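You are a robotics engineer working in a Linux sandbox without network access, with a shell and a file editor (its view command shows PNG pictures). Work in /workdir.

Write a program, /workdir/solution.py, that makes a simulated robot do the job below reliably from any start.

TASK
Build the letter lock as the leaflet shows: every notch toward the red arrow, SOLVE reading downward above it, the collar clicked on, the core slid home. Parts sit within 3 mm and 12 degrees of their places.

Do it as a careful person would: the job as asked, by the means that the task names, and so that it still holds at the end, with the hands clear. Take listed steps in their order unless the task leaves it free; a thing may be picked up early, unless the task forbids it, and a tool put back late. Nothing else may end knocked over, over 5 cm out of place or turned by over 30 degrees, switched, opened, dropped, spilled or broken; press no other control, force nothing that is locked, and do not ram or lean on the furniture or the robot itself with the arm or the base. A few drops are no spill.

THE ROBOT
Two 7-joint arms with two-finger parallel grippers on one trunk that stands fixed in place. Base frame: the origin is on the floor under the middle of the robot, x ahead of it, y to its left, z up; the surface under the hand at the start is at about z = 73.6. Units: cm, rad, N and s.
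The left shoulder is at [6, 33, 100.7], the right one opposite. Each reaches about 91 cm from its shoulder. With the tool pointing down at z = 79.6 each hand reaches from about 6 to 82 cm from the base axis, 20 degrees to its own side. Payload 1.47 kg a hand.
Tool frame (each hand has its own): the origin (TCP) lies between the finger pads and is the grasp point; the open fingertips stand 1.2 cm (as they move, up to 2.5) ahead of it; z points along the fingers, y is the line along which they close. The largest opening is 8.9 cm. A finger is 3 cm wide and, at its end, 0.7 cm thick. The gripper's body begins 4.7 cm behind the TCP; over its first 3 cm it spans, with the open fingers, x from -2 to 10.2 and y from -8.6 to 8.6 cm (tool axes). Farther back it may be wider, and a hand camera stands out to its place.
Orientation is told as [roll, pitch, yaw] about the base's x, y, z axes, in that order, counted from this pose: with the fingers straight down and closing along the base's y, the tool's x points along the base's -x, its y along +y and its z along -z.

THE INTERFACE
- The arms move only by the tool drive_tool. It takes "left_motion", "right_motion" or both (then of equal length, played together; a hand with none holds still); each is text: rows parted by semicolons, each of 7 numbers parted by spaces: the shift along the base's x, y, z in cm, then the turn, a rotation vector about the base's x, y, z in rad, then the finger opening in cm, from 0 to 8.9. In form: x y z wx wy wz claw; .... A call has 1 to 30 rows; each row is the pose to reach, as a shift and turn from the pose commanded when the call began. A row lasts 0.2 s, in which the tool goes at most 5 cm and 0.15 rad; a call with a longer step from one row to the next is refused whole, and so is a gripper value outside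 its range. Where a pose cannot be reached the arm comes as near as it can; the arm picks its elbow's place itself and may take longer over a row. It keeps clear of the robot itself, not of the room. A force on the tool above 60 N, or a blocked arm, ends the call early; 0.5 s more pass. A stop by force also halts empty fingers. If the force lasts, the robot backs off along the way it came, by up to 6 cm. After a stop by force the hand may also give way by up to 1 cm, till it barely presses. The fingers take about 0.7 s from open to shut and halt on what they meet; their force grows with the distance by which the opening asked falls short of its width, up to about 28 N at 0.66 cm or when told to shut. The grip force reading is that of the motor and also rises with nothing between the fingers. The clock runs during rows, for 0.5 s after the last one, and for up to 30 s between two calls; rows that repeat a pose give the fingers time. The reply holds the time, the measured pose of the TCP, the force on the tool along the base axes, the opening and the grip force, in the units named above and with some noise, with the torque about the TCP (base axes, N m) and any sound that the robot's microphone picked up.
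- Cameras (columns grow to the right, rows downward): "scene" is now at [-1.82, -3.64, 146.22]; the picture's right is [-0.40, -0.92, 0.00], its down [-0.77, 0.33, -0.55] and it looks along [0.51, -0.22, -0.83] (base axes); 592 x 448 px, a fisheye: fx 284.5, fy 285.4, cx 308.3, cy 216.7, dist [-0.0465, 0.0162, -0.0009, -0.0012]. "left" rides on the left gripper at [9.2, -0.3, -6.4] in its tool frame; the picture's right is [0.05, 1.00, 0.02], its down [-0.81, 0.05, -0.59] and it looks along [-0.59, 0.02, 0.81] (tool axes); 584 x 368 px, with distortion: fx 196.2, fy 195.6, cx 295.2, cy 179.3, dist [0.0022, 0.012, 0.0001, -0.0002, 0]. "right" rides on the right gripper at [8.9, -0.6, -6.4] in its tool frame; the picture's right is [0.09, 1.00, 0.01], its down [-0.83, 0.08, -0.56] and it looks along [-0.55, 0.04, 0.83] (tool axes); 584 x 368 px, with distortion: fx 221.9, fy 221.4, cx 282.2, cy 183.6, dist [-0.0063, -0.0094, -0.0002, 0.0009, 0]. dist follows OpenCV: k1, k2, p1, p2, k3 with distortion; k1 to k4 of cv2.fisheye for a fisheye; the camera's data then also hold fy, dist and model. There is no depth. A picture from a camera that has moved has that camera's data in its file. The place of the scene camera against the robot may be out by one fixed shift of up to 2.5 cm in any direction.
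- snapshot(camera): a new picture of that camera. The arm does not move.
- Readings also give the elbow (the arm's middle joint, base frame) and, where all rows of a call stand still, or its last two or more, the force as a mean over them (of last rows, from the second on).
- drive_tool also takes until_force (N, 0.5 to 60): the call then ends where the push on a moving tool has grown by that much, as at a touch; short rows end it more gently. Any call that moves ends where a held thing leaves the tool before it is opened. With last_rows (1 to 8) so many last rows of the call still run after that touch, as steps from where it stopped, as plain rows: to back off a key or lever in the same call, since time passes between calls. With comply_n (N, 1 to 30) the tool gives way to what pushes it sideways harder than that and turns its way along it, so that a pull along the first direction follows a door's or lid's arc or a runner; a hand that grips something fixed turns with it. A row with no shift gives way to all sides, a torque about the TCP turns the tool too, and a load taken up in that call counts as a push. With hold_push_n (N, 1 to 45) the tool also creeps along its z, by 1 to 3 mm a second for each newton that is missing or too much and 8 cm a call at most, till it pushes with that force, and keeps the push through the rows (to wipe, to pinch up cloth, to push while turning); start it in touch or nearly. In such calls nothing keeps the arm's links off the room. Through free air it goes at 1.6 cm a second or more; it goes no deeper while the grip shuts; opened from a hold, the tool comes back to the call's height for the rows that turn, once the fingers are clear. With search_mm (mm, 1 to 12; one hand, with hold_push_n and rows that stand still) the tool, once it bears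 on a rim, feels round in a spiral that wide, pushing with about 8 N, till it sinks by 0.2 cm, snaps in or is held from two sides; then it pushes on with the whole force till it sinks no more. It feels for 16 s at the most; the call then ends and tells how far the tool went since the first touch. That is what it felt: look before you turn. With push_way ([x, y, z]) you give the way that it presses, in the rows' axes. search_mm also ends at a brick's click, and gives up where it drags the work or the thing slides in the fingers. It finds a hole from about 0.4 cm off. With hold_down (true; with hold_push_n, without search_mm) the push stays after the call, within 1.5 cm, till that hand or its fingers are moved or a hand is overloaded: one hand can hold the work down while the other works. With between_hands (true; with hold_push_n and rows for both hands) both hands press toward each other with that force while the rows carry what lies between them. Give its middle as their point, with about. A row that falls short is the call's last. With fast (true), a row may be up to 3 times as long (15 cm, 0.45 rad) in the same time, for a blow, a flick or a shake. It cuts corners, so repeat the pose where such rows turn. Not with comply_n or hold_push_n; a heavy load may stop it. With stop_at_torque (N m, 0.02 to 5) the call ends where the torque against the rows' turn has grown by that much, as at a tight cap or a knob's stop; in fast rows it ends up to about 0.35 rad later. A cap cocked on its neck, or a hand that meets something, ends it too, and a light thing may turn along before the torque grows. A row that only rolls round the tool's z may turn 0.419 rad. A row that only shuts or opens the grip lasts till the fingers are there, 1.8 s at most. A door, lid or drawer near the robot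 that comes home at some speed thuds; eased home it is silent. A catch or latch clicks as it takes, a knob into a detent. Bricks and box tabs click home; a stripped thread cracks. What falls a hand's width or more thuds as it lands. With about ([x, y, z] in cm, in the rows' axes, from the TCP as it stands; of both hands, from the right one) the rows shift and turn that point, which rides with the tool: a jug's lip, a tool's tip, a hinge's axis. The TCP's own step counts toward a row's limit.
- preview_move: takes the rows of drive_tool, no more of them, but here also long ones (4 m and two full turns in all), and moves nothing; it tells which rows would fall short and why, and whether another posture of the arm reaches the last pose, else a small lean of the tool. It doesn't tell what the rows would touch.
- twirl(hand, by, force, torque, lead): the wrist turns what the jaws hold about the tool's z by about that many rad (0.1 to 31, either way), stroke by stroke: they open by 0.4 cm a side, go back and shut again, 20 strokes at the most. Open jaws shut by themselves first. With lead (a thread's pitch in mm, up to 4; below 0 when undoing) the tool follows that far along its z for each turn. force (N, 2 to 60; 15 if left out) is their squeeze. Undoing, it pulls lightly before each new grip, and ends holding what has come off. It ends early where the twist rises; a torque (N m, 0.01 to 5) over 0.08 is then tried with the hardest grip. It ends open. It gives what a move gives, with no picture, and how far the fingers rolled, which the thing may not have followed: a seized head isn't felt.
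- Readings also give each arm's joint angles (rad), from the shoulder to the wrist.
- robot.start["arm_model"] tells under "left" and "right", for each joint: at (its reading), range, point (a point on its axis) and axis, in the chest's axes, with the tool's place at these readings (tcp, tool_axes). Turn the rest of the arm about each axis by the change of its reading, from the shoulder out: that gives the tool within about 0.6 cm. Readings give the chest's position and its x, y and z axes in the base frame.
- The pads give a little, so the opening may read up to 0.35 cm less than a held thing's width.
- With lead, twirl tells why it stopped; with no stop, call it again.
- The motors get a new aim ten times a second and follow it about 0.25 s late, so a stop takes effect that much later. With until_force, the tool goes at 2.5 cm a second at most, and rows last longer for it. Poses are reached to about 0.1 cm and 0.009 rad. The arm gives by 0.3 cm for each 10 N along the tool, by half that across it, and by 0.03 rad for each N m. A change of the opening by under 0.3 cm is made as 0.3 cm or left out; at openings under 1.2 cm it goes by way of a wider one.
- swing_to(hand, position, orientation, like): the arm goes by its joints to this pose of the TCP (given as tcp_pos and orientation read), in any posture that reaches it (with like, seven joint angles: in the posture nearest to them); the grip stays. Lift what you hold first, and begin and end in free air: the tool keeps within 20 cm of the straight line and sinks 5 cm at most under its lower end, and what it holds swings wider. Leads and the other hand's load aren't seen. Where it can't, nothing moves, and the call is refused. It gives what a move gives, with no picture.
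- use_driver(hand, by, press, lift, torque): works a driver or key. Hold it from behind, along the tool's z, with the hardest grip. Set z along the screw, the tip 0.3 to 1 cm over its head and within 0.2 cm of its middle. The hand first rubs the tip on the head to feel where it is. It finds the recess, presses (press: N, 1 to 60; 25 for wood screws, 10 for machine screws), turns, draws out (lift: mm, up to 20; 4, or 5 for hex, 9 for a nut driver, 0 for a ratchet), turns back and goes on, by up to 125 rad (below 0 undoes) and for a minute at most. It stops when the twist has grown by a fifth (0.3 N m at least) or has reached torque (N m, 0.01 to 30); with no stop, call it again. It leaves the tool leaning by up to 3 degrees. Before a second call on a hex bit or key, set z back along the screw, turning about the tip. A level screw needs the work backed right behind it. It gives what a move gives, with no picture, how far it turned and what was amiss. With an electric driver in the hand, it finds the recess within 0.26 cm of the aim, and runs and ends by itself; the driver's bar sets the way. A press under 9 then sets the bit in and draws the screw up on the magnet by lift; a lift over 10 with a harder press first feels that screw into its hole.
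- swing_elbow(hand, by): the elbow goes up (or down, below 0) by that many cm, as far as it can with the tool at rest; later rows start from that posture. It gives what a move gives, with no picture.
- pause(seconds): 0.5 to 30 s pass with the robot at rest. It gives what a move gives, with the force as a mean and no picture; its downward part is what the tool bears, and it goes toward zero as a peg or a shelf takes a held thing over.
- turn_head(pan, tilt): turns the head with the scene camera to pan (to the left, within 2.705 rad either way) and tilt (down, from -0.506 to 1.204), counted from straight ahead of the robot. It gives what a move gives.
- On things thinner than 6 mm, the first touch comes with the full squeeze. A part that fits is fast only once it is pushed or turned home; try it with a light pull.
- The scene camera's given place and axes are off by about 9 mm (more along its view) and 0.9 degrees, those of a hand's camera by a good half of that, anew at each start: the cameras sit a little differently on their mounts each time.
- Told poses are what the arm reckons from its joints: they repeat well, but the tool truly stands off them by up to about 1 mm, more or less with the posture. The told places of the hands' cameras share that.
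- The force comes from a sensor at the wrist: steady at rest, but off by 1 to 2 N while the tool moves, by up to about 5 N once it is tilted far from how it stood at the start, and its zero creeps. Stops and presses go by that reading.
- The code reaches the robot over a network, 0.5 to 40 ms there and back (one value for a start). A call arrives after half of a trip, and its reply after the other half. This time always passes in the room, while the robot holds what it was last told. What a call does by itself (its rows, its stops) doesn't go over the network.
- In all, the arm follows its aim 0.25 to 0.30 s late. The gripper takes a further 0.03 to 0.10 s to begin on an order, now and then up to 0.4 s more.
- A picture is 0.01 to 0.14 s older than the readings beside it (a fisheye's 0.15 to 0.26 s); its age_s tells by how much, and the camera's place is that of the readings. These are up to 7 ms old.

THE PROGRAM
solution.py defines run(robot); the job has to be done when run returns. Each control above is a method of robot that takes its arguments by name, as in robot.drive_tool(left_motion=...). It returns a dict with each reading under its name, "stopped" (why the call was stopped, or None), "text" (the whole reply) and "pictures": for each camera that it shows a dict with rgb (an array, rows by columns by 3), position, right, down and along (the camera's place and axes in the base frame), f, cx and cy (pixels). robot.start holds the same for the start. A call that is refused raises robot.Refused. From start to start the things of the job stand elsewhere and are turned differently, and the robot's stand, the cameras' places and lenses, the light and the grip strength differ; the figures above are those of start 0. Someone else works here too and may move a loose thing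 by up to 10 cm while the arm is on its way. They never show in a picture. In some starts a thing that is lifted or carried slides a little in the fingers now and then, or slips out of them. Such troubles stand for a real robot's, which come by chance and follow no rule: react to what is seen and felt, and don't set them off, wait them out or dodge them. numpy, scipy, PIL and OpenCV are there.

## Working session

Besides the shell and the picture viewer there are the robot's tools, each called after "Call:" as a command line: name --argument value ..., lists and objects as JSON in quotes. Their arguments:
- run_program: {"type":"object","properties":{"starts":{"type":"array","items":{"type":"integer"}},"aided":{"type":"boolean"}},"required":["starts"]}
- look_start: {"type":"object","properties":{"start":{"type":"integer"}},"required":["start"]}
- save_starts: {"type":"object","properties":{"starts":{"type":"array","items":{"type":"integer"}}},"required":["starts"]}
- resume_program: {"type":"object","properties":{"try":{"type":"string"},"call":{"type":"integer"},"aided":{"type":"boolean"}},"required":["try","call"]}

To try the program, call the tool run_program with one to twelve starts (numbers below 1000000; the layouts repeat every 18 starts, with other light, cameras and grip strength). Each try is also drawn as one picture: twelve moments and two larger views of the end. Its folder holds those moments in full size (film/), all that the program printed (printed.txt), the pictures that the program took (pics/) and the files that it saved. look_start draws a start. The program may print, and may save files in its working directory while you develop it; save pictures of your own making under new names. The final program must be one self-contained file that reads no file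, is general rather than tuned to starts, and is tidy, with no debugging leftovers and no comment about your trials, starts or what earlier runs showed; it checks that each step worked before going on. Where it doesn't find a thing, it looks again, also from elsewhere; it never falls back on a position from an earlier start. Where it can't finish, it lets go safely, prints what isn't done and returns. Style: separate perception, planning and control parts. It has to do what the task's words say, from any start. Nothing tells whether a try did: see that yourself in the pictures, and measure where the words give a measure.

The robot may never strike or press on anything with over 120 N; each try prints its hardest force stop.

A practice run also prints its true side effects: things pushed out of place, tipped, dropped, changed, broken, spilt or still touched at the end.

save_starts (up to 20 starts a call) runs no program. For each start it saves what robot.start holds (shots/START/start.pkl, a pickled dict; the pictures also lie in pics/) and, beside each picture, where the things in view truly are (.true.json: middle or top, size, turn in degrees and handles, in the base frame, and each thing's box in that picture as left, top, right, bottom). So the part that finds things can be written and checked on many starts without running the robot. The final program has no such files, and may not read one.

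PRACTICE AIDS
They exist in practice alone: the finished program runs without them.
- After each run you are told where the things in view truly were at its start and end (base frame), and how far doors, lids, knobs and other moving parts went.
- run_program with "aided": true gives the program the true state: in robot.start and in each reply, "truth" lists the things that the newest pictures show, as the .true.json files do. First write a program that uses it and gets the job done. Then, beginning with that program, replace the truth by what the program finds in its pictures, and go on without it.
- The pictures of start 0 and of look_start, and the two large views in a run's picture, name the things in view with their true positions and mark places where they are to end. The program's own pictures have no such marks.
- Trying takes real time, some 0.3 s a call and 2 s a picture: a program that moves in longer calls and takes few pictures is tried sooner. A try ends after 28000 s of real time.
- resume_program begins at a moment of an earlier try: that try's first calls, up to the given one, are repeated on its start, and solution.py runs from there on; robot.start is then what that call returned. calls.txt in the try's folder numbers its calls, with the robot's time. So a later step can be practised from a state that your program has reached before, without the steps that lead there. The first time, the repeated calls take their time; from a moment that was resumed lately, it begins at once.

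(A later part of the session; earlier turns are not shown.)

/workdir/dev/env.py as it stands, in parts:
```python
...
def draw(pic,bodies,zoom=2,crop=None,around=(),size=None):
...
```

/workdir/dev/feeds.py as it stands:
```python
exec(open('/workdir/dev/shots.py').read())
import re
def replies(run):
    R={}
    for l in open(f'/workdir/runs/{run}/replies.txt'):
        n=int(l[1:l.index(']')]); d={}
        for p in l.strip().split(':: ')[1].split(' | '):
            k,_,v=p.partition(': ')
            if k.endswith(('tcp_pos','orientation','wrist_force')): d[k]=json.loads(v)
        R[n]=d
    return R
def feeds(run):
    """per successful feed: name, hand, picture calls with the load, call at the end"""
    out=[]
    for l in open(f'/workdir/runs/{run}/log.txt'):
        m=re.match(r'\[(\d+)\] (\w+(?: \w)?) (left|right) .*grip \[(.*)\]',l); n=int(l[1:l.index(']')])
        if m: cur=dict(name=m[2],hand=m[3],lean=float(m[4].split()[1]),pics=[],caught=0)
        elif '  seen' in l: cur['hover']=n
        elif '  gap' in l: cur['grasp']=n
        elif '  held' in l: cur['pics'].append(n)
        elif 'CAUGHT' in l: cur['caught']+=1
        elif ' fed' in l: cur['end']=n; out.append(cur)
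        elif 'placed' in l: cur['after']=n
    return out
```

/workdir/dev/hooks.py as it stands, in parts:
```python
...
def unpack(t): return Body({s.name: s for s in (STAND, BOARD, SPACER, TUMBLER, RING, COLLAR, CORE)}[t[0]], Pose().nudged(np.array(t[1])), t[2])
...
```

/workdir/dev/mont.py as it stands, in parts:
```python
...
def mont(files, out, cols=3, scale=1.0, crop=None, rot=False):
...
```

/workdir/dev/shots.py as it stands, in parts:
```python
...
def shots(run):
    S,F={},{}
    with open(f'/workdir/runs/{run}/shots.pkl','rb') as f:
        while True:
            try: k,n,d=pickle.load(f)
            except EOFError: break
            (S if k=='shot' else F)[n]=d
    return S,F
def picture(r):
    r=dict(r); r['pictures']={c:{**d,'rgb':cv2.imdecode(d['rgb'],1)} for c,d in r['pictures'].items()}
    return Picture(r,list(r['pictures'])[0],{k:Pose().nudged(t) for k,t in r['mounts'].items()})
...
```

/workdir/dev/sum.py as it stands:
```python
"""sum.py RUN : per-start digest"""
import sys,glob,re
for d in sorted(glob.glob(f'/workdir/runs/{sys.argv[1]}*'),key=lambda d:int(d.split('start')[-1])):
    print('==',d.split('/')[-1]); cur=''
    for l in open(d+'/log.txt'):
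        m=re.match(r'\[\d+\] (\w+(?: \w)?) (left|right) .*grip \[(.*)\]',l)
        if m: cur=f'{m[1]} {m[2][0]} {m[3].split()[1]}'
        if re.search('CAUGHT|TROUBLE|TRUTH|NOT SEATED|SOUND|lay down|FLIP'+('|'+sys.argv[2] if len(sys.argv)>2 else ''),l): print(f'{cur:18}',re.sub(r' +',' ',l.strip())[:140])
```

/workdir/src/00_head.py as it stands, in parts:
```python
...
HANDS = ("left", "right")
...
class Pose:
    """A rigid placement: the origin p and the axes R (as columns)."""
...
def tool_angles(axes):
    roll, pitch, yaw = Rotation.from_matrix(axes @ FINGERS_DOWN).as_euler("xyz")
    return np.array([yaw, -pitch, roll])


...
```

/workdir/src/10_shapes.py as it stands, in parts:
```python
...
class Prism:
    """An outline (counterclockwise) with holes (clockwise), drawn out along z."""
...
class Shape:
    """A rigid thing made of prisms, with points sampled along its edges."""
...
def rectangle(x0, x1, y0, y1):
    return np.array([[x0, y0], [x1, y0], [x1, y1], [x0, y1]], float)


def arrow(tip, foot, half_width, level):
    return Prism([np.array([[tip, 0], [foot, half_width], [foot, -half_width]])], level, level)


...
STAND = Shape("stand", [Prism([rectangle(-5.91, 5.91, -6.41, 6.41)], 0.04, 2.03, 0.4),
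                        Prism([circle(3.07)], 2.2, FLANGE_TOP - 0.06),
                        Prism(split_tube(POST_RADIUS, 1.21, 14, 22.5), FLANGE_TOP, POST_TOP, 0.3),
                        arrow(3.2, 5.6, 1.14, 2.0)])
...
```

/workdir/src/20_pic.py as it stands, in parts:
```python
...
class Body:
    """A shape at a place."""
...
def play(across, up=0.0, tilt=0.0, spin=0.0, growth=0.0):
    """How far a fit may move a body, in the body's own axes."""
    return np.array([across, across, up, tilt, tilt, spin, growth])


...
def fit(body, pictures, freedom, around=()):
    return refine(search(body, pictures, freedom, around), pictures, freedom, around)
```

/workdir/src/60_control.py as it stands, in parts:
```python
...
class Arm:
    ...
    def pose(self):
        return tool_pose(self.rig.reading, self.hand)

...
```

```bash
cd /workdir && cat /tmp/g.py; head -60 runs/015_start1/log.txt | sed 's/  */ /g' | cut -c1-150
```

```text
exec(open('/workdir/dev/feeds.py').read())
for s in map(int,sys.argv[1:]):
    run=f'015_start{s}'; S,F=shots(run); fs=feeds(run)
    mounts={k:Pose().nudged(t) for k,t in S[max(S)]['mounts'].items()}
    def pic(n):
        p=picture(S[n]); p.mounts=mounts; return p
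    sv=[pic(n) for n in S if n<=46 and 'scene' not in S[n]['pictures']]
    for k in mounts: mounts[k]=Pose()
    b=find_bench(sv); m0={h:mounts[h] for h in HANDS}
    print(s,'survey',b.stand.pose.p,round(b.scale,4),*(mounts[h].twist*[1,1,1,100,100,100] for h in HANDS))
    # gold: with hover pictures and early close pictures
    hov=[pic(f['hover']) for f in fs[:6]]
    close=[pic(f['after']) for f in fs[:5]]
    B=calibrate([b.board,b.stand],sv+hov+close,(1.5,1,0.8,0.8))
    print(s,'gold  ',B[1].pose.p,round(B[1].scale,4),*(mounts[h].twist*[1,1,1,100,100,100] for h in HANDS),[f['hand'][0] for f in fs[:6]])
[46] survey 17 of 17 [47.41 6.672 75.55 ] 0.961
[46] spacer 1 left spacer [32.893 7.375 75.55 ] tilt 0.000 grip [-0.785 -0. ] 1.300
[51] seen [-0.089 -0.072 0.032 -0.001 -0.001 -0.005] 0.640
[54] gap -0.005 force [-0.3 -0.4 -0.3] grip 20.200
[60] held [-0.012 -0.004 0.019 -0.008 -0.007 0.013] 0.523
[60] stand [-0.079 0.22 -0.154] 0.001 0.571
[63] held [-0.003 0.032 0.048 0.001 0.002 -0.004] 0.535
[63] stand [-0. 0.041 0.047] -0.001 0.574
[65] CAUGHT [-0.071 0.101 10.839 0. -0. -0.005] mouth 10.818 slide 4.227 [-0.1 -2.5 0.3]
[68] held [-0.017 -0.032 0.003 0.006 0.008 0.003] 0.529
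[68] stand [-0.044 0.028 0.024] -0.001 0.553
[70] CAUGHT [-0.06 0.11 10.817 0.002 0.005 -0.001] mouth 10.818 slide 4.227 [ 1.8 -2.5 0.8]
[73] held [-0.003 0.012 0.002 0.002 0.003 0.002] 0.540
[73] stand [-0.006 -0.01 -0.012] -0.002 0.558
[75] CAUGHT [-0.015 -0.001 10.972 0.006 0.006 0.003] mouth 10.818 slide 4.227 [ 1.3 -2.1 0.2]
[78] held [-0.009 0.014 -0.044 0.012 0.012 -0.004] 0.508
[78] stand [ 0.006 0.012 -0.022] 0.000 0.563
[80] CAUGHT [-0.103 0.168 10.52 0.005 0.005 -0.002] mouth 10.818 slide 4.131 [ 1. -1.6 -0.3]
[83] held [ 0.052 0.014 0.028 -0.001 -0. 0.003] 0.517
[83] stand [-0.021 -0.012 0.018] -0.001 0.542
[85] CAUGHT [-0.011 0.139 10.871 -0.002 0.001 0.001] mouth 10.818 slide 4.227 [ 1.2 -1.3 0.2]
[88] held [-0.041 -0.009 0.002 0.003 0.001 -0. ] 0.514
[88] stand [0.013 0.015 0.013] 0.001 0.571
[90] CAUGHT [-0.066 -0.026 10.97 0.001 0.001 -0. ] mouth 10.818 slide 4.227 [-0.3 -1.2 0.3]
[93] held [-0.012 -0.007 0. 0.005 0.008 -0.001] 0.515
[93] stand [ 0.013 0.002 -0.015] 0.000 0.556
[95] CAUGHT [ 0.133 -0.138 11.045 -0.004 -0.001 -0.002] mouth 10.818 slide 4.227 [-0.7 -0.5 0.2]
[98] held [-0.003 0.009 0.01 0.009 0.007 -0.003] 0.502
[98] stand [-0.02 0.005 0.008] -0.000 0.564
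[102] fed [-0.127 0.148 4.178 -0.003 -0.001 -0.004] mouth 10.818 slide 4.227 [-0.2 -0.8 0.1]
[103] TRUTH spacer ring [47.4 6.7 79.2] -94.000 0
[106] stand [0.027 0.001 0.02 ] -0.001 0.540
[106] placed [-0.037 0.099 -0.002 0.001 -0.006 0.016] 0.576 0.576
[106] tumbler 1 left tumbler [45.24 23.701 75.55 ] tilt 0.000 grip [ 0.524 -0. ] 1.300
[112] seen [ 0.053 0.014 0.031 0.001 -0.001 0.002] 0.627
[115] gap 0.050 force [-0.5 -0.4 0.1] grip 20.900
[121] held [-0.008 -0.008 0.073 0.017 -0.018 0. ] 0.475
[121] stand [ 0.025 -0.204 0.135] 0.001 0.511
[124] held [-0.036 -0.005 -0.049 -0.002 -0.006 0. ] 0.487
[124] stand [ 0.069 -0. 0.033] -0.000 0.529
[128] fed [-0.015 0.03 3.335 -0.004 0.001 -0.003] mouth 10.059 slide 3.266 [-0.8 -0.8 -1. ]
[129] TRUTH brass tumbler [47.5 6.7 80.2] -95.000 0
[132] stand [-0.027 0.01 -0.024] -0.002 0.516
[132] placed [-0.04 -0.071 0.054 0. -0.011 0.001] 0.591 0.591
[132] ring E right letter ring [ 42.46 -30.551 75.55 ] tilt 0.000 grip [-2.618 0.54 ] 1.300
[139] clarity 1.588 2.094
[139] seen [-0.041 -0.017 0.084 -0.002 0.001 -2.093] 0.716
[139] ring E left letter ring [ 33.261 -11.996 75.55 ] tilt 0.000 grip [-0.524 0.54 ] 1.300
[146] clarity 1.716 0.000
[146] seen [-0.121 0.019 0.055 -0.001 -0.003 -0. ] 0.674
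[149] gap 0.003 force [-0.3 -0.5 0.2] grip 20.000
[156] clarity 3.457 0.000
[156] held [-0.147 0.166 0.04 0.004 0.011 -0.009] 0.580
[156] stand [ 0.035 -0.069 0.063] -0.002 0.585
[156] tumbler [ 0.025 0.023 -0.055 0.001 -0. 0.002] 0.548
[160] clarity 3.158 0.000
[160] held [ 0.043 -0.048 0.014 -0.002 -0.003 -0.006] 0.413
[160] stand [ 0.028 -0.124 -0.027] -0.000 0.347
[160] tumbler [ 0.018 -0.036 -0.049 -0. 0.001 -0.007] 0.495
[163] fed [-0.086 -0.027 0.008 -0.003 -0.001 0.002] mouth 1.105 slide 0.000 [-0.6 -0.6 0.5]
```

```bash
cd /workdir && SZ=560 python3 dev/shots.py 015_start1 60f 63f 65f 95f && python3 - <<'E'
exec(open('/workdir/dev/feeds.py').read())
for s in (1,8,14,15):
    for f in feeds(f'015_start{s}'): print(s,f)
E
```

```text
1 {'name': 'spacer 1', 'hand': 'left', 'lean': -0.0, 'pics': [60, 63, 68, 73, 78, 83, 88, 93, 98], 'caught': 7, 'hover': 51, 'grasp': 54, 'end': 102, 'after': 106}
1 {'name': 'tumbler 1', 'hand': 'left', 'lean': -0.0, 'pics': [121, 124], 'caught': 0, 'hover': 112, 'grasp': 115, 'end': 128, 'after': 132}
1 {'name': 'ring E', 'hand': 'left', 'lean': 0.54, 'pics': [156, 160], 'caught': 0, 'hover': 146, 'grasp': 149, 'end': 163, 'after': 167}
1 {'name': 'spacer 2', 'hand': 'left', 'lean': -0.0, 'pics': [182, 185, 190, 195, 200], 'caught': 3, 'hover': 173, 'grasp': 176, 'end': 204, 'after': 208}
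1 {'name': 'tumbler 2', 'hand': 'left', 'lean': -0.0, 'pics': [223, 226], 'caught': 0, 'hover': 214, 'grasp': 217, 'end': 230, 'after': 234}
1 {'name': 'ring V', 'hand': 'right', 'lean': 0.54, 'pics': [256, 259], 'caught': 0, 'hover': 247, 'grasp': 250, 'end': 262, 'after': 266}
1 {'name': 'spacer 3', 'hand': 'left', 'lean': -0.0, 'pics': [282, 285], 'caught': 0, 'hover': 273, 'grasp': 276, 'end': 289, 'after': 293}
1 {'name': 'tumbler 3', 'hand': 'left', 'lean': -0.0, 'pics': [308, 311], 'caught': 0, 'hover': 299, 'grasp': 302, 'end': 315, 'after': 319}
1 {'name': 'ring L', 'hand': 'right', 'lean': -0.0, 'pics': [335, 338], 'caught': 0, 'hover': 326, 'grasp': 329, 'end': 341, 'after': 345}
1 {'name': 'spacer 4', 'hand': 'left', 'lean': -0.0, 'pics': [361, 364], 'caught': 0, 'hover': 352, 'grasp': 355, 'end': 368, 'after': 372}
1 {'name': 'tumbler 4', 'hand': 'left', 'lean': -0.0, 'pics': [387, 390, 395, 400, 405], 'caught': 3, 'hover': 378, 'grasp': 381, 'end': 409, 'after': 413}
1 {'name': 'ring O', 'hand': 'right', 'lean': -0.0, 'pics': [429, 432], 'caught': 0, 'hover': 420, 'grasp': 423, 'end': 435, 'after': 439}
1 {'name': 'spacer 5', 'hand': 'left', 'lean': -0.0, 'pics': [455, 458, 463, 468], 'caught': 2, 'hover': 446, 'grasp': 449, 'end': 472, 'after': 476}
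1 {'name': 'tumbler 5', 'hand': 'left', 'lean': -0.45, 'pics': [491, 494], 'caught': 0, 'hover': 482, 'grasp': 485, 'end': 498, 'after': 502}
1 {'name': 'ring S', 'hand': 'right', 'lean': -0.0, 'pics': [524, 527], 'caught': 0, 'hover': 515, 'grasp': 518, 'end': 530, 'after': 534}
1 {'name': 'collar', 'hand': 'right', 'lean': -0.0, 'pics': [549, 552], 'caught': 0, 'hover': 540, 'grasp': 543, 'end': 555, 'after': 566}
1 {'name': 'core', 'hand': 'left', 'lean': -0.0, 'pics': [674, 677, 683, 688, 693, 698, 703, 708, 713], 'caught': 7, 'hover': 665, 'grasp': 668, 'end': 716, 'after': 720}
8 {'name': 'spacer 1', 'hand': 'right', 'lean': -0.0, 'pics': [60, 63], 'caught': 0, 'hover': 51, 'grasp': 54, 'end': 67, 'after': 71}
8 {'name': 'tumbler 1', 'hand': 'right', 'lean': -0.0, 'pics': [86, 89], 'caught': 0, 'hover': 77, 'grasp': 80, 'end': 93, 'after': 97}
8 {'name': 'ring E', 'hand': 'right', 'lean': -0.75, 'pics': [227, 231], 'caught': 0, 'hover': 218, 'grasp': 221, 'end': 234, 'after': 238}
8 {'name': 'spacer 2', 'hand': 'right', 'lean': -0.0, 'pics': [253, 256], 'caught': 0, 'hover': 244, 'grasp': 247, 'end': 260, 'after': 264}
8 {'name': 'tumbler 2', 'hand': 'left', 'lean': -0.25, 'pics': [280, 283], 'caught': 0, 'hover': 271, 'grasp': 274, 'end': 287, 'after': 291}
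8 {'name': 'ring V', 'hand': 'right', 'lean': 0.54, 'pics': [307, 310], 'caught': 0, 'hover': 298, 'grasp': 301, 'end': 313, 'after': 317}
8 {'name': 'spacer 3', 'hand': 'right', 'lean': -0.0, 'pics': [332, 335], 'caught': 0, 'hover': 323, 'grasp': 326, 'end': 339, 'after': 343}
8 {'name': 'tumbler 3', 'hand': 'right', 'lean': -0.45, 'pics': [358, 361], 'caught': 0, 'hover': 349, 'grasp': 352, 'end': 365, 'after': 369}
8 {'name': 'ring L', 'hand': 'right', 'lean': -0.25, 'pics': [384, 387], 'caught': 0, 'hover': 375, 'grasp': 378, 'end': 391, 'after': 395}
8 {'name': 'spacer 4', 'hand': 'left', 'lean': -0.2, 'pics': [411, 414], 'caught': 0, 'hover': 402, 'grasp': 405, 'end': 418, 'after': 422}
8 {'name': 'tumbler 4', 'hand': 'right', 'lean': -0.45, 'pics': [438, 441], 'caught': 0, 'hover': 429, 'grasp': 432, 'end': 445, 'after': 449}
8 {'name': 'ring O', 'hand': 'right', 'lean': -0.25, 'pics': [464, 467], 'caught': 0, 'hover': 455, 'grasp': 458, 'end': 470, 'after': 474}
8 {'name': 'spacer 5', 'hand': 'left', 'lean': -0.2, 'pics': [490, 493], 'caught': 0, 'hover': 481, 'grasp': 484, 'end': 497, 'after': 501}
8 {'name': 'tumbler 5', 'hand': 'right', 'lean': -0.0, 'pics': [537, 540], 'caught': 0, 'hover': 528, 'grasp': 531, 'end': 544, 'after': 548}
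8 {'name': 'ring S', 'hand': 'right', 'lean': 0.25, 'pics': [563, 566], 'caught': 0, 'hover': 554, 'grasp': 557, 'end': 569, 'after': 573}
8 {'name': 'collar', 'hand': 'right', 'lean': -0.0, 'pics': [588, 591], 'caught': 0, 'hover': 579, 'grasp': 582, 'end': 594, 'after': 603}
8 {'name': 'core', 'hand': 'right', 'lean': -0.0, 'pics': [689, 692], 'caught': 0, 'hover': 680, 'grasp': 683, 'end': 696, 'after': 700}
14 {'name': 'spacer 1', 'hand': 'left', 'lean': -0.0, 'pics': [113, 116, 122], 'caught': 1, 'hover': 104, 'grasp': 107, 'end': 125, 'after': 129}
14 {'name': 'tumbler 1', 'hand': 'left', 'lean': -0.0, 'pics': [144, 147], 'caught': 0, 'hover': 135, 'grasp': 138, 'end': 151, 'after': 155}
14 {'name': 'ring E', 'hand': 'right', 'lean': 0.54, 'pics': [171, 175], 'caught': 0, 'hover': 162, 'grasp': 165, 'end': 178, 'after': 182}
14 {'name': 'spacer 2', 'hand': 'right', 'lean': -0.0, 'pics': [197, 200], 'caught': 0, 'hover': 188, 'grasp': 191, 'end': 204, 'after': 208}
14 {'name': 'tumbler 2', 'hand': 'left', 'lean': -0.0, 'pics': [224, 227], 'caught': 0, 'hover': 215, 'grasp': 218, 'end': 231, 'after': 235}
14 {'name': 'ring V', 'hand': 'right', 'lean': 0.54, 'pics': [251, 254], 'caught': 0, 'hover': 242, 'grasp': 245, 'end': 257, 'after': 261}
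14 {'name': 'spacer 3', 'hand': 'left', 'lean': -0.0, 'pics': [277, 280], 'caught': 0, 'hover': 268, 'grasp': 271, 'end': 284, 'after': 288}
14 {'name': 'tumbler 3', 'hand': 'left', 'lean': -0.0, 'pics': [355, 358], 'caught': 0, 'hover': 346, 'grasp': 349, 'end': 362, 'after': 366}
14 {'name': 'ring L', 'hand': 'right', 'lean': -0.0, 'pics': [388, 391], 'caught': 0, 'hover': 379, 'grasp': 382, 'end': 394, 'after': 398}
14 {'name': 'spacer 4', 'hand': 'left', 'lean': -0.0, 'pics': [414, 417], 'caught': 0, 'hover': 405, 'grasp': 408, 'end': 421, 'after': 425}
14 {'name': 'tumbler 4', 'hand': 'left', 'lean': -0.0, 'pics': [440, 443], 'caught': 0, 'hover': 431, 'grasp': 434, 'end': 447, 'after': 451}
14 {'name': 'ring O', 'hand': 'right', 'lean': -0.0, 'pics': [467, 470], 'caught': 0, 'hover': 458, 'grasp': 461, 'end': 473, 'after': 477}
14 {'name': 'spacer 5', 'hand': 'left', 'lean': -0.75, 'pics': [497, 500], 'caught': 0, 'hover': 488, 'grasp': 491, 'end': 504, 'after': 508}
14 {'name': 'tumbler 5', 'hand': 'left', 'lean': -0.25, 'pics': [523, 526], 'caught': 0, 'hover': 514, 'grasp': 517, 'end': 530, 'after': 534}
14 {'name': 'ring S', 'hand': 'right', 'lean': -0.0, 'pics': [550, 553], 'caught': 0, 'hover': 541, 'grasp': 544, 'end': 556, 'after': 560}
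14 {'name': 'collar', 'hand': 'left', 'lean': -0.0, 'pics': [576, 579], 'caught': 0, 'hover': 567, 'grasp': 570, 'end': 582, 'after': 591}
14 {'name': 'core', 'hand': 'right', 'lean': -0.0, 'pics': [607, 610], 'caught': 0, 'hover': 598, 'grasp': 601, 'end': 614, 'after': 618}
15 {'name': 'spacer 1', 'hand': 'right', 'lean': -0.0, 'pics': [60, 63], 'caught': 0, 'hover': 51, 'grasp': 54, 'end': 67, 'after': 71}
15 {'name': 'tumbler 1', 'hand': 'right', 'lean': -0.0, 'pics': [86, 89], 'caught': 0, 'hover': 77, 'grasp': 80, 'end': 93, 'after': 97}
15 {'name': 'ring E', 'hand': 'right', 'lean': 0.54, 'pics': [112, 116], 'caught': 0, 'hover': 103, 'grasp': 106, 'end': 119, 'after': 124}
15 {'name': 'spacer 2', 'hand': 'left', 'lean': -0.0, 'pics': [140, 143, 149], 'caught': 1, 'hover': 131, 'grasp': 134, 'end': 152, 'after': 156}
15 {'name': 'tumbler 2', 'hand': 'right', 'lean': -0.0, 'pics': [220, 223], 'caught': 0, 'hover': 211, 'grasp': 214, 'end': 227, 'after': 231}
15 {'name': 'ring V', 'hand': 'right', 'lean': 0.54, 'pics': [247, 250, 255], 'caught': 1, 'hover': 237, 'grasp': 240, 'end': 258, 'after': 263}
15 {'name': 'spacer 3', 'hand': 'right', 'lean': -0.0, 'pics': [278, 281, 286], 'caught': 1, 'hover': 269, 'grasp': 272, 'end': 290, 'after': 294}
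15 {'name': 'tumbler 3', 'hand': 'left', 'lean': -0.0, 'pics': [310, 313], 'caught': 0, 'hover': 301, 'grasp': 304, 'end': 317, 'after': 321}
15 {'name': 'ring L', 'hand': 'right', 'lean': -0.0, 'pics': [337, 340], 'caught': 0, 'hover': 328, 'grasp': 331, 'end': 343, 'after': 347}
15 {'name': 'spacer 4', 'hand': 'left', 'lean': -0.0, 'pics': [363, 366], 'caught': 0, 'hover': 354, 'grasp': 357, 'end': 370, 'after': 374}
15 {'name': 'tumbler 4', 'hand': 'left', 'lean': -0.0, 'pics': [389, 392], 'caught': 0, 'hover': 380, 'grasp': 383, 'end': 396, 'after': 400}
15 {'name': 'ring O', 'hand': 'right', 'lean': -0.0, 'pics': [416, 419], 'caught': 0, 'hover': 407, 'grasp': 410, 'end': 422, 'after': 426}
15 {'name': 'spacer 5', 'hand': 'right', 'lean': -0.0, 'pics': [441, 444], 'caught': 0, 'hover': 432, 'grasp': 435, 'end': 448, 'after': 452}
15 {'name': 'tumbler 5', 'hand': 'left', 'lean': -0.0, 'pics': [468, 471], 'caught': 0, 'hover': 459, 'grasp': 462, 'end': 475, 'after': 479}
15 {'name': 'ring S', 'hand': 'right', 'lean': -0.0, 'pics': [495, 498], 'caught': 0, 'hover': 486, 'grasp': 489, 'end': 501, 'after': 505}
15 {'name': 'collar', 'hand': 'right', 'lean': -0.0, 'pics': [520, 523], 'caught': 0, 'hover': 511, 'grasp': 514, 'end': 526, 'after': 535}
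15 {'name': 'core', 'hand': 'right', 'lean': -0.0, 'pics': [622, 625], 'caught': 0, 'hover': 613, 'grasp': 616, 'end': 629, 'after': 633}
```

View /tmp/a.png

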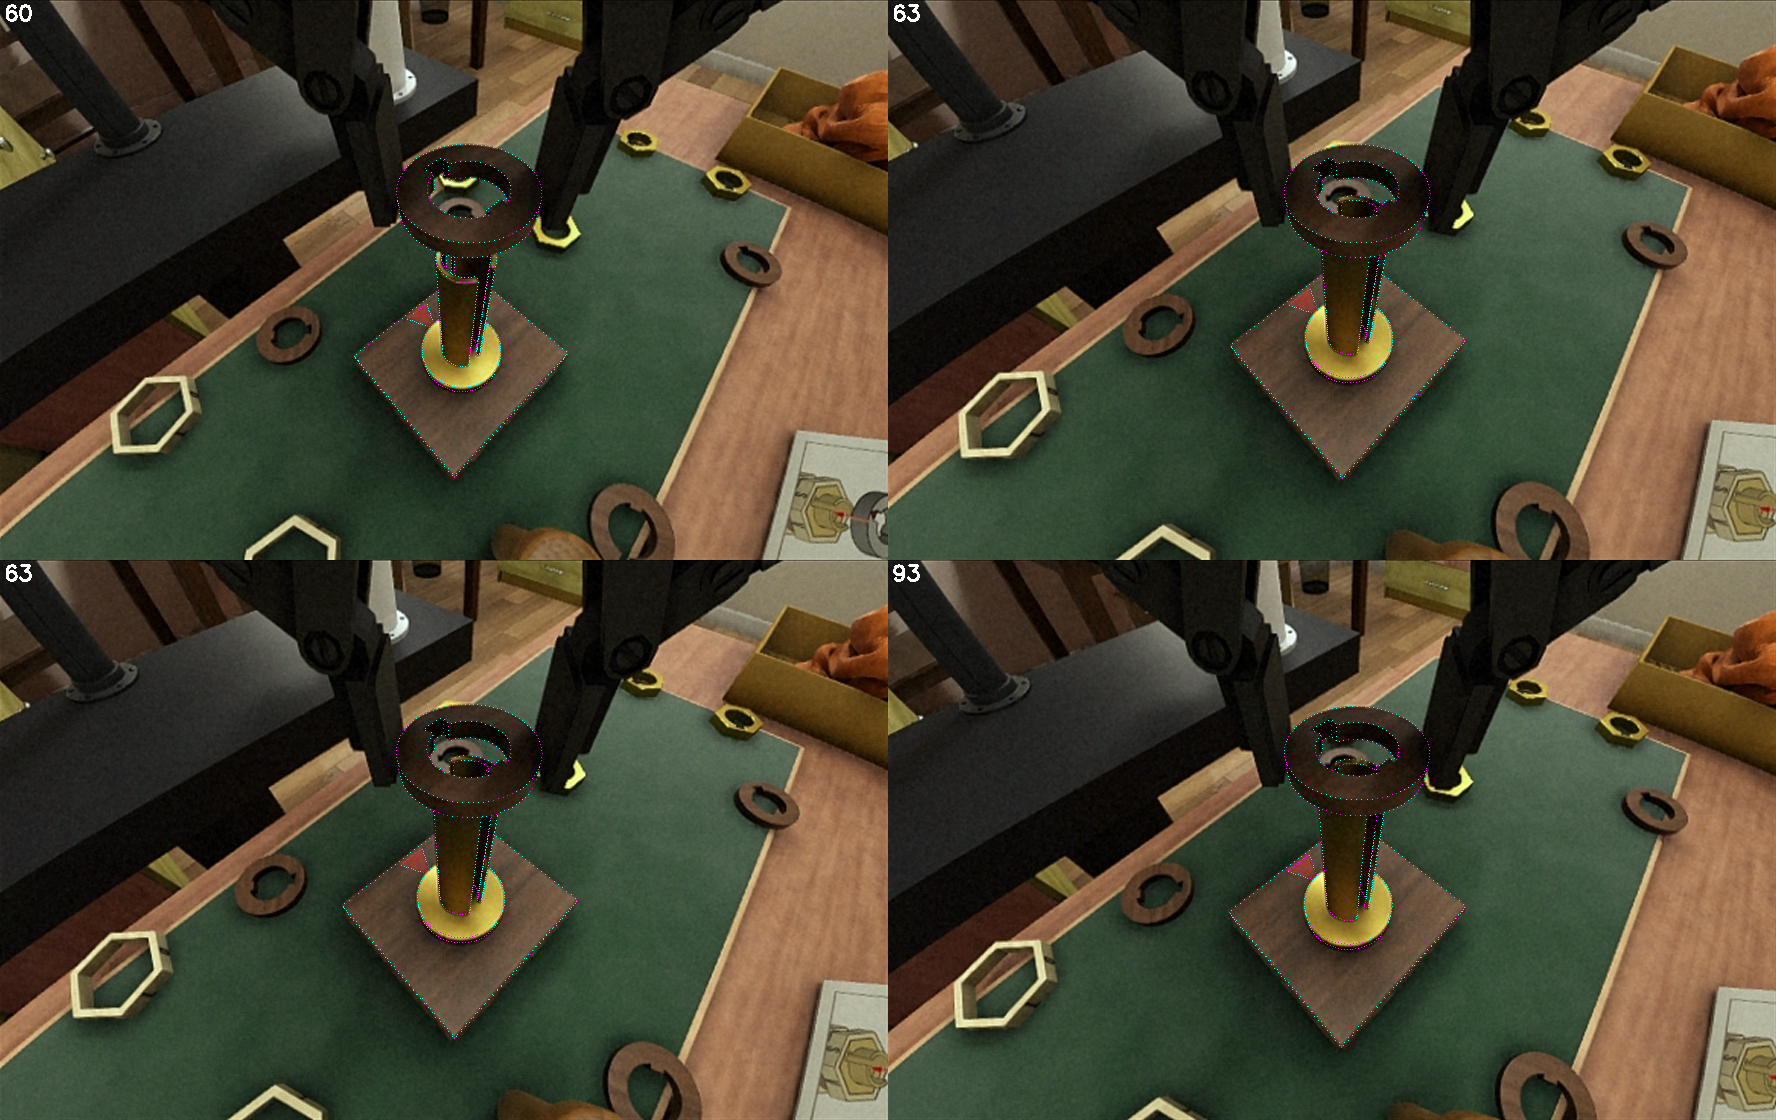

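```bash
cd /workdir && cat > /tmp/h.py <<'E'
exec(open('/workdir/dev/feeds.py').read())
import ast
run='015_start1'; S,F=shots(run)
st=unpack(ast.literal_eval(open(f'/workdir/runs/{run}/states.txt').readline())[2]['stand'])
p=picture(S[60]); B=[unpack(t) for t in F[60][0]]
print(p.focal,p.lens,p.pose.p,st.pose.p,B[1].pose.p)
ims=[draw(p,[b],crop=replace(st,scale=st.scale*0.95),around=[B[0]],size=880) for b in (st,B[1])]
mont(ims,'/tmp/a.png',2)
E
python3 /tmp/h.py
```

```text
[217.2 216.8] [-0.007 -0.008 -0.001 -0.001  0.   ] [ 53.476  -0.748 101.786] [47.41   6.672 75.55 ] [47.331  6.892 75.396]
```

View /tmp/a.png

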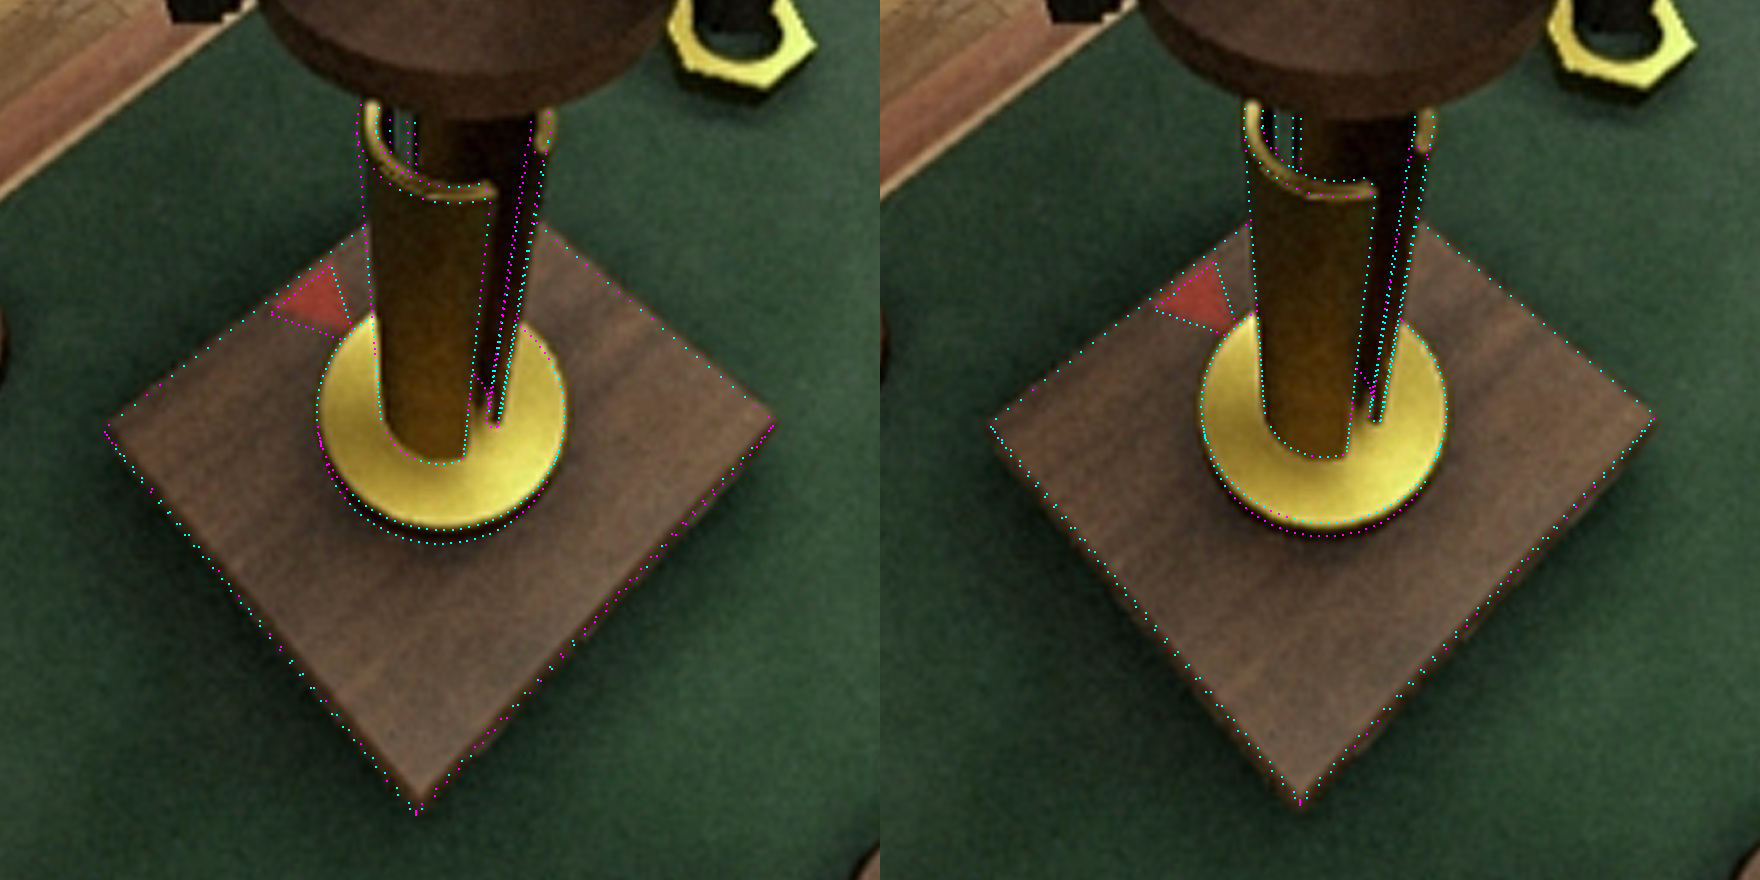

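```bash
cd /workdir && cat > /tmp/h.py <<'E'
exec(open('/workdir/dev/feeds.py').read())
import ast
P=STAND.prisms
S2=Shape("stand",[Prism([rectangle(-5.93,5.93,-6.43,6.43)],0.04,2.03,0.4),Prism([rectangle(-5.76,5.76,-6.26,6.26)],2.2,2.2,0.4),*P[1:3],arrow(3.2,5.6,1.14,2.2)])
S3=Shape("stand",P[1:])
V={'now':(STAND,play(0.3,0.15,0.002,0.008)),'zfix':(STAND,play(0.3,0.0,0.002,0.008)),'zfix0':(STAND,play(0.3,0.0,0.0,0.008)),'bev':(S2,play(0.3,0.15,0.002,0.008)),'bevz':(S2,play(0.3,0,0.002,0.008)),'bevz0':(S2,play(0.3,0,0.0,0.008)),'nobase':(S3,play(0.3,0,0.0,0.008))}
for s in map(int,sys.argv[1:]):
    run=f'015_start{s}'; S,F=shots(run); fs=[f for f in feeds(run) if 'ring' not in f['name']]
    st=unpack(ast.literal_eval(open(f'/workdir/runs/{run}/states.txt').readline())[2]['stand'])
    print(s, ' '*22,*(k.ljust(12) for k in V))
    for f in fs:
        n=f['pics'][0]; p=picture(S[n]); B=[unpack(t) for t in F[n][0]]
        out=[]
        for k,(sh,fr) in V.items():
            g=Body(sh,Pose([*B[1].pose.p[:2],st.pose.p[2]],B[1].pose.R),st.scale)
            r=fit(g,[p],fr,[B[0],*B[2:]]); out.append('%5.2f %5.2f '%tuple((r.top-st.top)[:2]))
        print(f['name'].ljust(10),f['hand'][0],'%5.1f'%tool_angles(p.hands[HANDS.index(f['hand'])][0].R)[0],f['caught'],' '.join(out))
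E
python3 /tmp/h.py 1 8 > /tmp/o1 & python3 /tmp/h.py 14 15 > /tmp/o2; wait; cat /tmp/o1 /tmp/o2
```

```text
1                        now          zfix         zfix0        bev          bevz         bevz0        nobase      
spacer 1   l   2.3 7 -0.07  0.21  -0.05  0.19  -0.08  0.20   0.05  0.05   0.02  0.10   0.01  0.10   0.01  0.09 
tumbler 1  l  -2.7 0 -0.07  0.11  -0.09  0.10  -0.10  0.11  -0.03  0.12  -0.07  0.10  -0.07  0.11  -0.08  0.11 
spacer 2   l   2.0 3 -0.09  0.24  -0.08  0.22  -0.12  0.25  -0.02  0.08  -0.05  0.16  -0.05  0.16  -0.05  0.16 
tumbler 2  l   1.5 0 -0.04  0.17  -0.04  0.19  -0.05  0.19  -0.04  0.10  -0.03  0.18  -0.04  0.18  -0.02  0.18 
spacer 3   l  -2.7 0 -0.20  0.09  -0.18  0.09  -0.19  0.10  -0.03  0.11  -0.07  0.10  -0.07  0.10  -0.08  0.09 
tumbler 3  l   2.5 0 -0.19  0.25  -0.17  0.23  -0.17  0.22  -0.02  0.12  -0.05  0.15  -0.04  0.15  -0.06  0.15 
spacer 4   l   3.1 0 -0.21  0.20  -0.20  0.19  -0.21  0.20  -0.06  0.17  -0.13  0.18  -0.14  0.18  -0.13  0.18 
tumbler 4  l   2.5 3 -0.20  0.26  -0.20  0.26  -0.21  0.26  -0.07  0.16  -0.09  0.20  -0.09  0.20  -0.11  0.20 
spacer 5   l   1.8 2 -0.12  0.30  -0.12  0.26  -0.16  0.28  -0.08  0.13  -0.09  0.20  -0.10  0.22  -0.09  0.23 
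tumbler 5  l  -2.7 0 -0.21  0.19  -0.19  0.18  -0.22  0.20  -0.11  0.17  -0.14  0.16  -0.14  0.17  -0.14  0.16 
collar     r  -1.7 0 -0.06  0.04  -0.06  0.05  -0.08  0.04  -0.04  0.06  -0.06  0.02  -0.08  0.03   0.01 -0.01 
core       l   2.5 7 -0.28  0.35  -0.27  0.35  -0.27  0.35  -0.25  0.36  -0.27  0.35  -0.28  0.35  -0.12  0.31 
8                        now          zfix         zfix0        bev          bevz         bevz0        nobase      
spacer 1   r  -1.4 0 -0.00  0.00   0.00 -0.02  -0.02 -0.02   0.01  0.03   0.01 -0.02  -0.00 -0.01   0.01 -0.02 
tumbler 1  r  -2.2 0 -0.02 -0.06  -0.02 -0.06  -0.03 -0.05   0.05  0.02  -0.01 -0.05  -0.01 -0.05   0.00 -0.05 
spacer 2   r   2.5 0 -0.04  0.02  -0.03  0.01  -0.03  0.00   0.06 -0.07   0.00 -0.02   0.01 -0.03  -0.00 -0.02 
tumbler 2  l   3.1 0 -0.10 -0.01  -0.06 -0.00  -0.07 -0.00   0.02 -0.01  -0.04 -0.01  -0.03 -0.02  -0.04 -0.01 
spacer 3   r  -2.7 0 -0.09 -0.08  -0.07 -0.08  -0.08 -0.08   0.04 -0.03  -0.01 -0.05  -0.02 -0.06   0.00 -0.05 
tumbler 3  r   3.1 0 -0.06 -0.02  -0.04 -0.02  -0.05 -0.02   0.00 -0.02  -0.03 -0.02  -0.03 -0.02  -0.02 -0.03 
spacer 4   l   2.5 0 -0.11  0.06  -0.07  0.04  -0.08  0.04   0.03 -0.03  -0.03  0.02  -0.03  0.01  -0.03  0.01 
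tumbler 4  r  -1.1 0 -0.02 -0.08  -0.02 -0.08  -0.03 -0.08  -0.01 -0.05  -0.00 -0.08  -0.01 -0.08   0.02 -0.08 
spacer 5   l   2.8 0 -0.14  0.02  -0.10 -0.00  -0.12  0.01   0.03 -0.05  -0.10  0.00  -0.00 -0.06  -0.04 -0.04 
tumbler 5  r   2.0 0 -0.05  0.08  -0.04  0.06  -0.04  0.06   0.03 -0.09  -0.01  0.01  -0.04  0.06  -0.03  0.03 
collar     r   2.8 0 -0.07  0.01  -0.05 -0.01  -0.05 -0.00   0.08 -0.06   0.04 -0.06   0.05 -0.07   0.00 -0.03 
core       r  -2.4 0 -0.08 -0.06  -0.07 -0.05  -0.08 -0.05  -0.04 -0.04  -0.04 -0.03  -0.04 -0.04   0.01 -0.02 
14                        now          zfix         zfix0        bev          bevz         bevz0        nobase      
spacer 1   l   0.9 1  0.18  0.23   0.14  0.19   0.15  0.20   0.13  0.18   0.12  0.17   0.12  0.18   0.11  0.14 
tumbler 1  l   1.7 0  0.04  0.16   0.03  0.19   0.02  0.20   0.07  0.04   0.03  0.20   0.02  0.20   0.05  0.16 
spacer 2   r   2.2 0  0.04  0.10   0.05  0.09   0.03  0.10   0.15 -0.07   0.05  0.08   0.04  0.10   0.11  0.00 
tumbler 2  l   1.7 0  0.03  0.18   0.03  0.20   0.02  0.20   0.08  0.04   0.03  0.20   0.02  0.20   0.05  0.17 
spacer 3   l   1.7 0  0.02  0.18   0.02  0.19   0.01  0.20   0.06  0.05   0.02  0.20   0.01  0.20   0.04  0.15 
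tumbler 3  l   2.7 0 -0.03  0.14  -0.03  0.14  -0.04  0.15   0.01  0.12  -0.04  0.15  -0.05  0.16   0.03  0.10 
spacer 4   l  -3.1 0  0.00  0.12  -0.01  0.12  -0.01  0.13   0.12  0.13   0.00  0.12  -0.00  0.13   0.05  0.12 
tumbler 4  l   1.7 0  0.03  0.19   0.02  0.20   0.01  0.21   0.06  0.04   0.03  0.19   0.02  0.19   0.05  0.17 
spacer 5   l  -3.0 0 -0.03  0.07  -0.03  0.07  -0.04  0.07  -0.03  0.06  -0.02  0.06  -0.01  0.06  -0.01  0.06 
tumbler 5  l   2.7 0 -0.07  0.14  -0.07  0.14  -0.09  0.15  -0.08  0.14  -0.08  0.14  -0.10  0.15   0.01  0.09 
collar     l   2.2 0 -0.02  0.20  -0.01  0.19  -0.02  0.19  -0.02  0.18  -0.02  0.19  -0.03  0.20   0.06  0.13 
core       r  -1.5 0 -0.04  0.01  -0.04  0.01  -0.05  0.00  -0.06  0.12  -0.05  0.10  -0.06  0.11   0.08  0.04 
15                        now          zfix         zfix0        bev          bevz         bevz0        nobase      
spacer 1   r  -2.8 0  0.00 -0.05  -0.00 -0.05  -0.00 -0.05   0.09 -0.02   0.00 -0.06  -0.01 -0.06   0.06 -0.04 
tumbler 1  r  -3.0 0 -0.03 -0.01  -0.03 -0.02  -0.03 -0.01  -0.02 -0.01  -0.03 -0.01  -0.04 -0.02   0.04 -0.01 
spacer 2   l  -3.0 1 -0.06  0.04  -0.03  0.04  -0.03  0.04   0.12  0.05   0.03  0.05   0.02  0.05   0.03  0.04 
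tumbler 2  r  -2.0 0  0.07 -0.04   0.07 -0.03   0.06 -0.02   0.15  0.07   0.11  0.01   0.12  0.03   0.10  0.00 
spacer 3   r   2.7 1 -0.06  0.06  -0.04  0.03  -0.04  0.04  -0.05  0.04  -0.04  0.03  -0.04  0.04  -0.01  0.02 
tumbler 3  l   2.2 0 -0.02  0.13   0.01  0.10   0.00  0.10   0.07 -0.01   0.01  0.10   0.01  0.10   0.01  0.09 
spacer 4   l   1.9 0 -0.01  0.12   0.01  0.11  -0.00  0.11   0.06 -0.03   0.04  0.05   0.05  0.02   0.02  0.09 
tumbler 4  l  -3.0 0 -0.09  0.04  -0.05  0.05  -0.05  0.04   0.09  0.05  -0.00  0.06  -0.01  0.06  -0.01  0.04 
spacer 5   r  -2.5 0  0.00 -0.03   0.01 -0.04   0.01 -0.03   0.14  0.05   0.13  0.03   0.12  0.05   0.08 -0.01 
tumbler 5  l  -3.0 0 -0.06  0.03  -0.03  0.03  -0.05  0.02   0.12  0.04   0.02  0.05   0.01  0.04   0.01  0.03 
collar     r  -1.5 0  0.06 -0.01   0.08 -0.00   0.07 -0.01   0.11  0.02   0.11  0.00   0.11  0.01   0.11  0.00 
core       r   2.5 0  0.01  0.05   0.02  0.02   0.01  0.03   0.06  0.05   0.05  0.05   0.05  0.05   0.06  0.00 
```

```bash
cd /workdir && python3 dev/sum.py 015 | grep -v TRUTH | cut -c1-150 | sed 's/mouth/m/;s/slide/s/'
```

```text
== 015_start1
spacer 1 l -0.     [65] CAUGHT [-0.071 0.101 10.839 0. -0. -0.005] m 10.818 s 4.227 [-0.1 -2.5 0.3]
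spacer 1 l -0.     [70] CAUGHT [-0.06 0.11 10.817 0.002 0.005 -0.001] m 10.818 s 4.227 [ 1.8 -2.5 0.8]
spacer 1 l -0.     [75] CAUGHT [-0.015 -0.001 10.972 0.006 0.006 0.003] m 10.818 s 4.227 [ 1.3 -2.1 0.2]
spacer 1 l -0.     [80] CAUGHT [-0.103 0.168 10.52 0.005 0.005 -0.002] m 10.818 s 4.131 [ 1. -1.6 -0.3]
spacer 1 l -0.     [85] CAUGHT [-0.011 0.139 10.871 -0.002 0.001 0.001] m 10.818 s 4.227 [ 1.2 -1.3 0.2]
spacer 1 l -0.     [90] CAUGHT [-0.066 -0.026 10.97 0.001 0.001 -0. ] m 10.818 s 4.227 [-0.3 -1.2 0.3]
spacer 1 l -0.     [95] CAUGHT [ 0.133 -0.138 11.045 -0.004 -0.001 -0.002] m 10.818 s 4.227 [-0.7 -0.5 0.2]
spacer 2 l -0.     [187] CAUGHT [-0.118 0.091 8.789 0.003 0.004 -0.002] m 8.896 s 2.210 [ 0.7 -3.3 -0.6]
spacer 2 l -0.     [192] CAUGHT [-0.061 0.119 8.325 0. -0.002 -0.001] m 8.896 s 2.210 [-0.1 -2. 0.6]
spacer 2 l -0.     [197] CAUGHT [-0.032 0.046 8.819 0.006 0.003 -0.003] m 8.896 s 2.210 [ 0.7 -3.3 0.5]
tumbler 4 l -0.    [392] CAUGHT [-0.109 0.095 4.072 -0. 0.004 -0.004] m 4.294 s 0.000 [-0.4 -1.6 -0.4]
tumbler 4 l -0.    [397] CAUGHT [-0.105 0.065 4.186 0.003 0.007 -0. ] m 4.294 s 0.000 [ 0.4 -1.5 -0.1]
tumbler 4 l -0.    [402] CAUGHT [-0.073 0.04 4.318 0.007 0.009 0. ] m 4.294 s 0.000 [ 1.6 -2.7 0.5]
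spacer 5 l -0.     [460] CAUGHT [-0.042 0.1 2.671 0.003 -0.004 0. ] m 3.132 s 0.000 [ 0.3 -2.5 0.3]
spacer 5 l -0.     [465] CAUGHT [-0.062 0.108 2.616 -0.002 -0. -0.001] m 3.132 s 0.000 [-0.1 -2.2 0.5]
collar r -0.       [562] SOUND snap
core l -0.         [594] CAUGHT [-0.041 0.03 6.567 -0.001 -0.001 -0.001] m 10.818 s 0.000 [-0.4 -1.6 -0.3]
core l -0.         [599] CAUGHT [-0.059 0.073 6.679 0.004 0. 0. ] m 10.818 s 0.000 [-0.3 -2. 0.1]
core l -0.         [604] CAUGHT [-0.07 0.064 0.553 -0.001 0.002 0.033] m 10.818 s 0.000 [ 0.2 -2.7 -0.2]
core l -0.         [607] TROUBLE core the core does not show between the fingers
core l -0.         [651] lay down [42.387 -9.043 75.55 ]
core l -0.         [680] CAUGHT [-0.036 0.03 5.789 -0.005 -0.003 -0. ] m 10.818 s 0.000 [ 1.3 -2.6 -3.1]
core l -0.         [685] CAUGHT [-0.13 -0.041 4.638 -0.003 0.002 -0.002] m 10.818 s 0.000 [ 1.5 -1.6 -0.9]
core l -0.         [690] CAUGHT [-0.093 -0.023 4.767 -0.001 0.001 0.034] m 10.818 s 0.000 [ 1.2 -2.1 -1.7]
core l -0.         [695] CAUGHT [-0.057 0.095 3.904 0.002 0. -0.034] m 10.818 s 0.000 [ 0.8 -2.3 -1.7]
core l -0.         [700] CAUGHT [-0.025 -0.005 3.796 -0.001 -0.003 0.034] m 10.818 s 0.000 [ 0.2 -1.3 -0.1]
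core l -0.         [705] CAUGHT [-0.045 0.078 1.372 0.002 -0.001 -0.035] m 10.818 s 0.000 [ 0.5 -2.1 -0.3]
core l -0.         [710] CAUGHT [-0.041 -0.132 2.133 -0.007 0.003 0.066] m 10.818 s 0.000 [-0.4 -0.5 0.2]
== 015_start8
ring E r 0.54      [109] TROUBLE ring E swing_to was refused: it found no way there; nothing moved
ring E r 0.54      [152] lay down [45.922 2.91 74.648]
ring E r 0.54      [173] TROUBLE ring E the letter ring is not between the fingers
tumbler 5 l -0.45  [512] lay down [45.922 2.91 74.648]
collar r -0.       [599] SOUND snap
core r -0.         [631] TROUBLE core the core looks different each time
== 015_start14
spacer 1 l -0.     [55] TROUBLE spacer 1 the spacer is not between the fingers
spacer 1 l -0.     [119] CAUGHT [ 0.049 0.073 9.049 -0.002 -0. -0.001] m 11.045 s 4.512 [-1. -0.7 -0.2]
tumbler 3 r -0.    [297] TROUBLE tumbler 3 the right hand did not arrive (stopped in row 6 (right hand): the force on the tool changed by as much as w
collar l -0.       [587] SOUND snap
== 015_start15
spacer 2 l -0.     [146] CAUGHT [-0.021 0.043 7.324 0.002 -0.005 0.002] m 8.754 s 2.080 [ 1. 0.2 -0.1]
tumbler 2 l -0.    [162] TROUBLE tumbler 2 the tumbler is no longer where it was
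ring V r 0.54      [252] CAUGHT [-0.05 0.009 1.252 0.003 -0.001 -0.003] m 1.087 s 0.000 [ 0.1 -0.8 0.1]
spacer 3 r -0.     [283] CAUGHT [ 0.005 0.088 6.428 -0.002 0.002 -0.001] m 6.863 s 0.189 [ 0.8 -0.5 -0.7]
collar r -0.       [531] SOUND snap
core l -1.3        [551] lay down [42.455 5.789 76.026]
core l -1.3        [557] TROUBLE core the left hand did not arrive (out of reach)
core l -1.3        [598] lay down [39.698 5.124 76.026]
```

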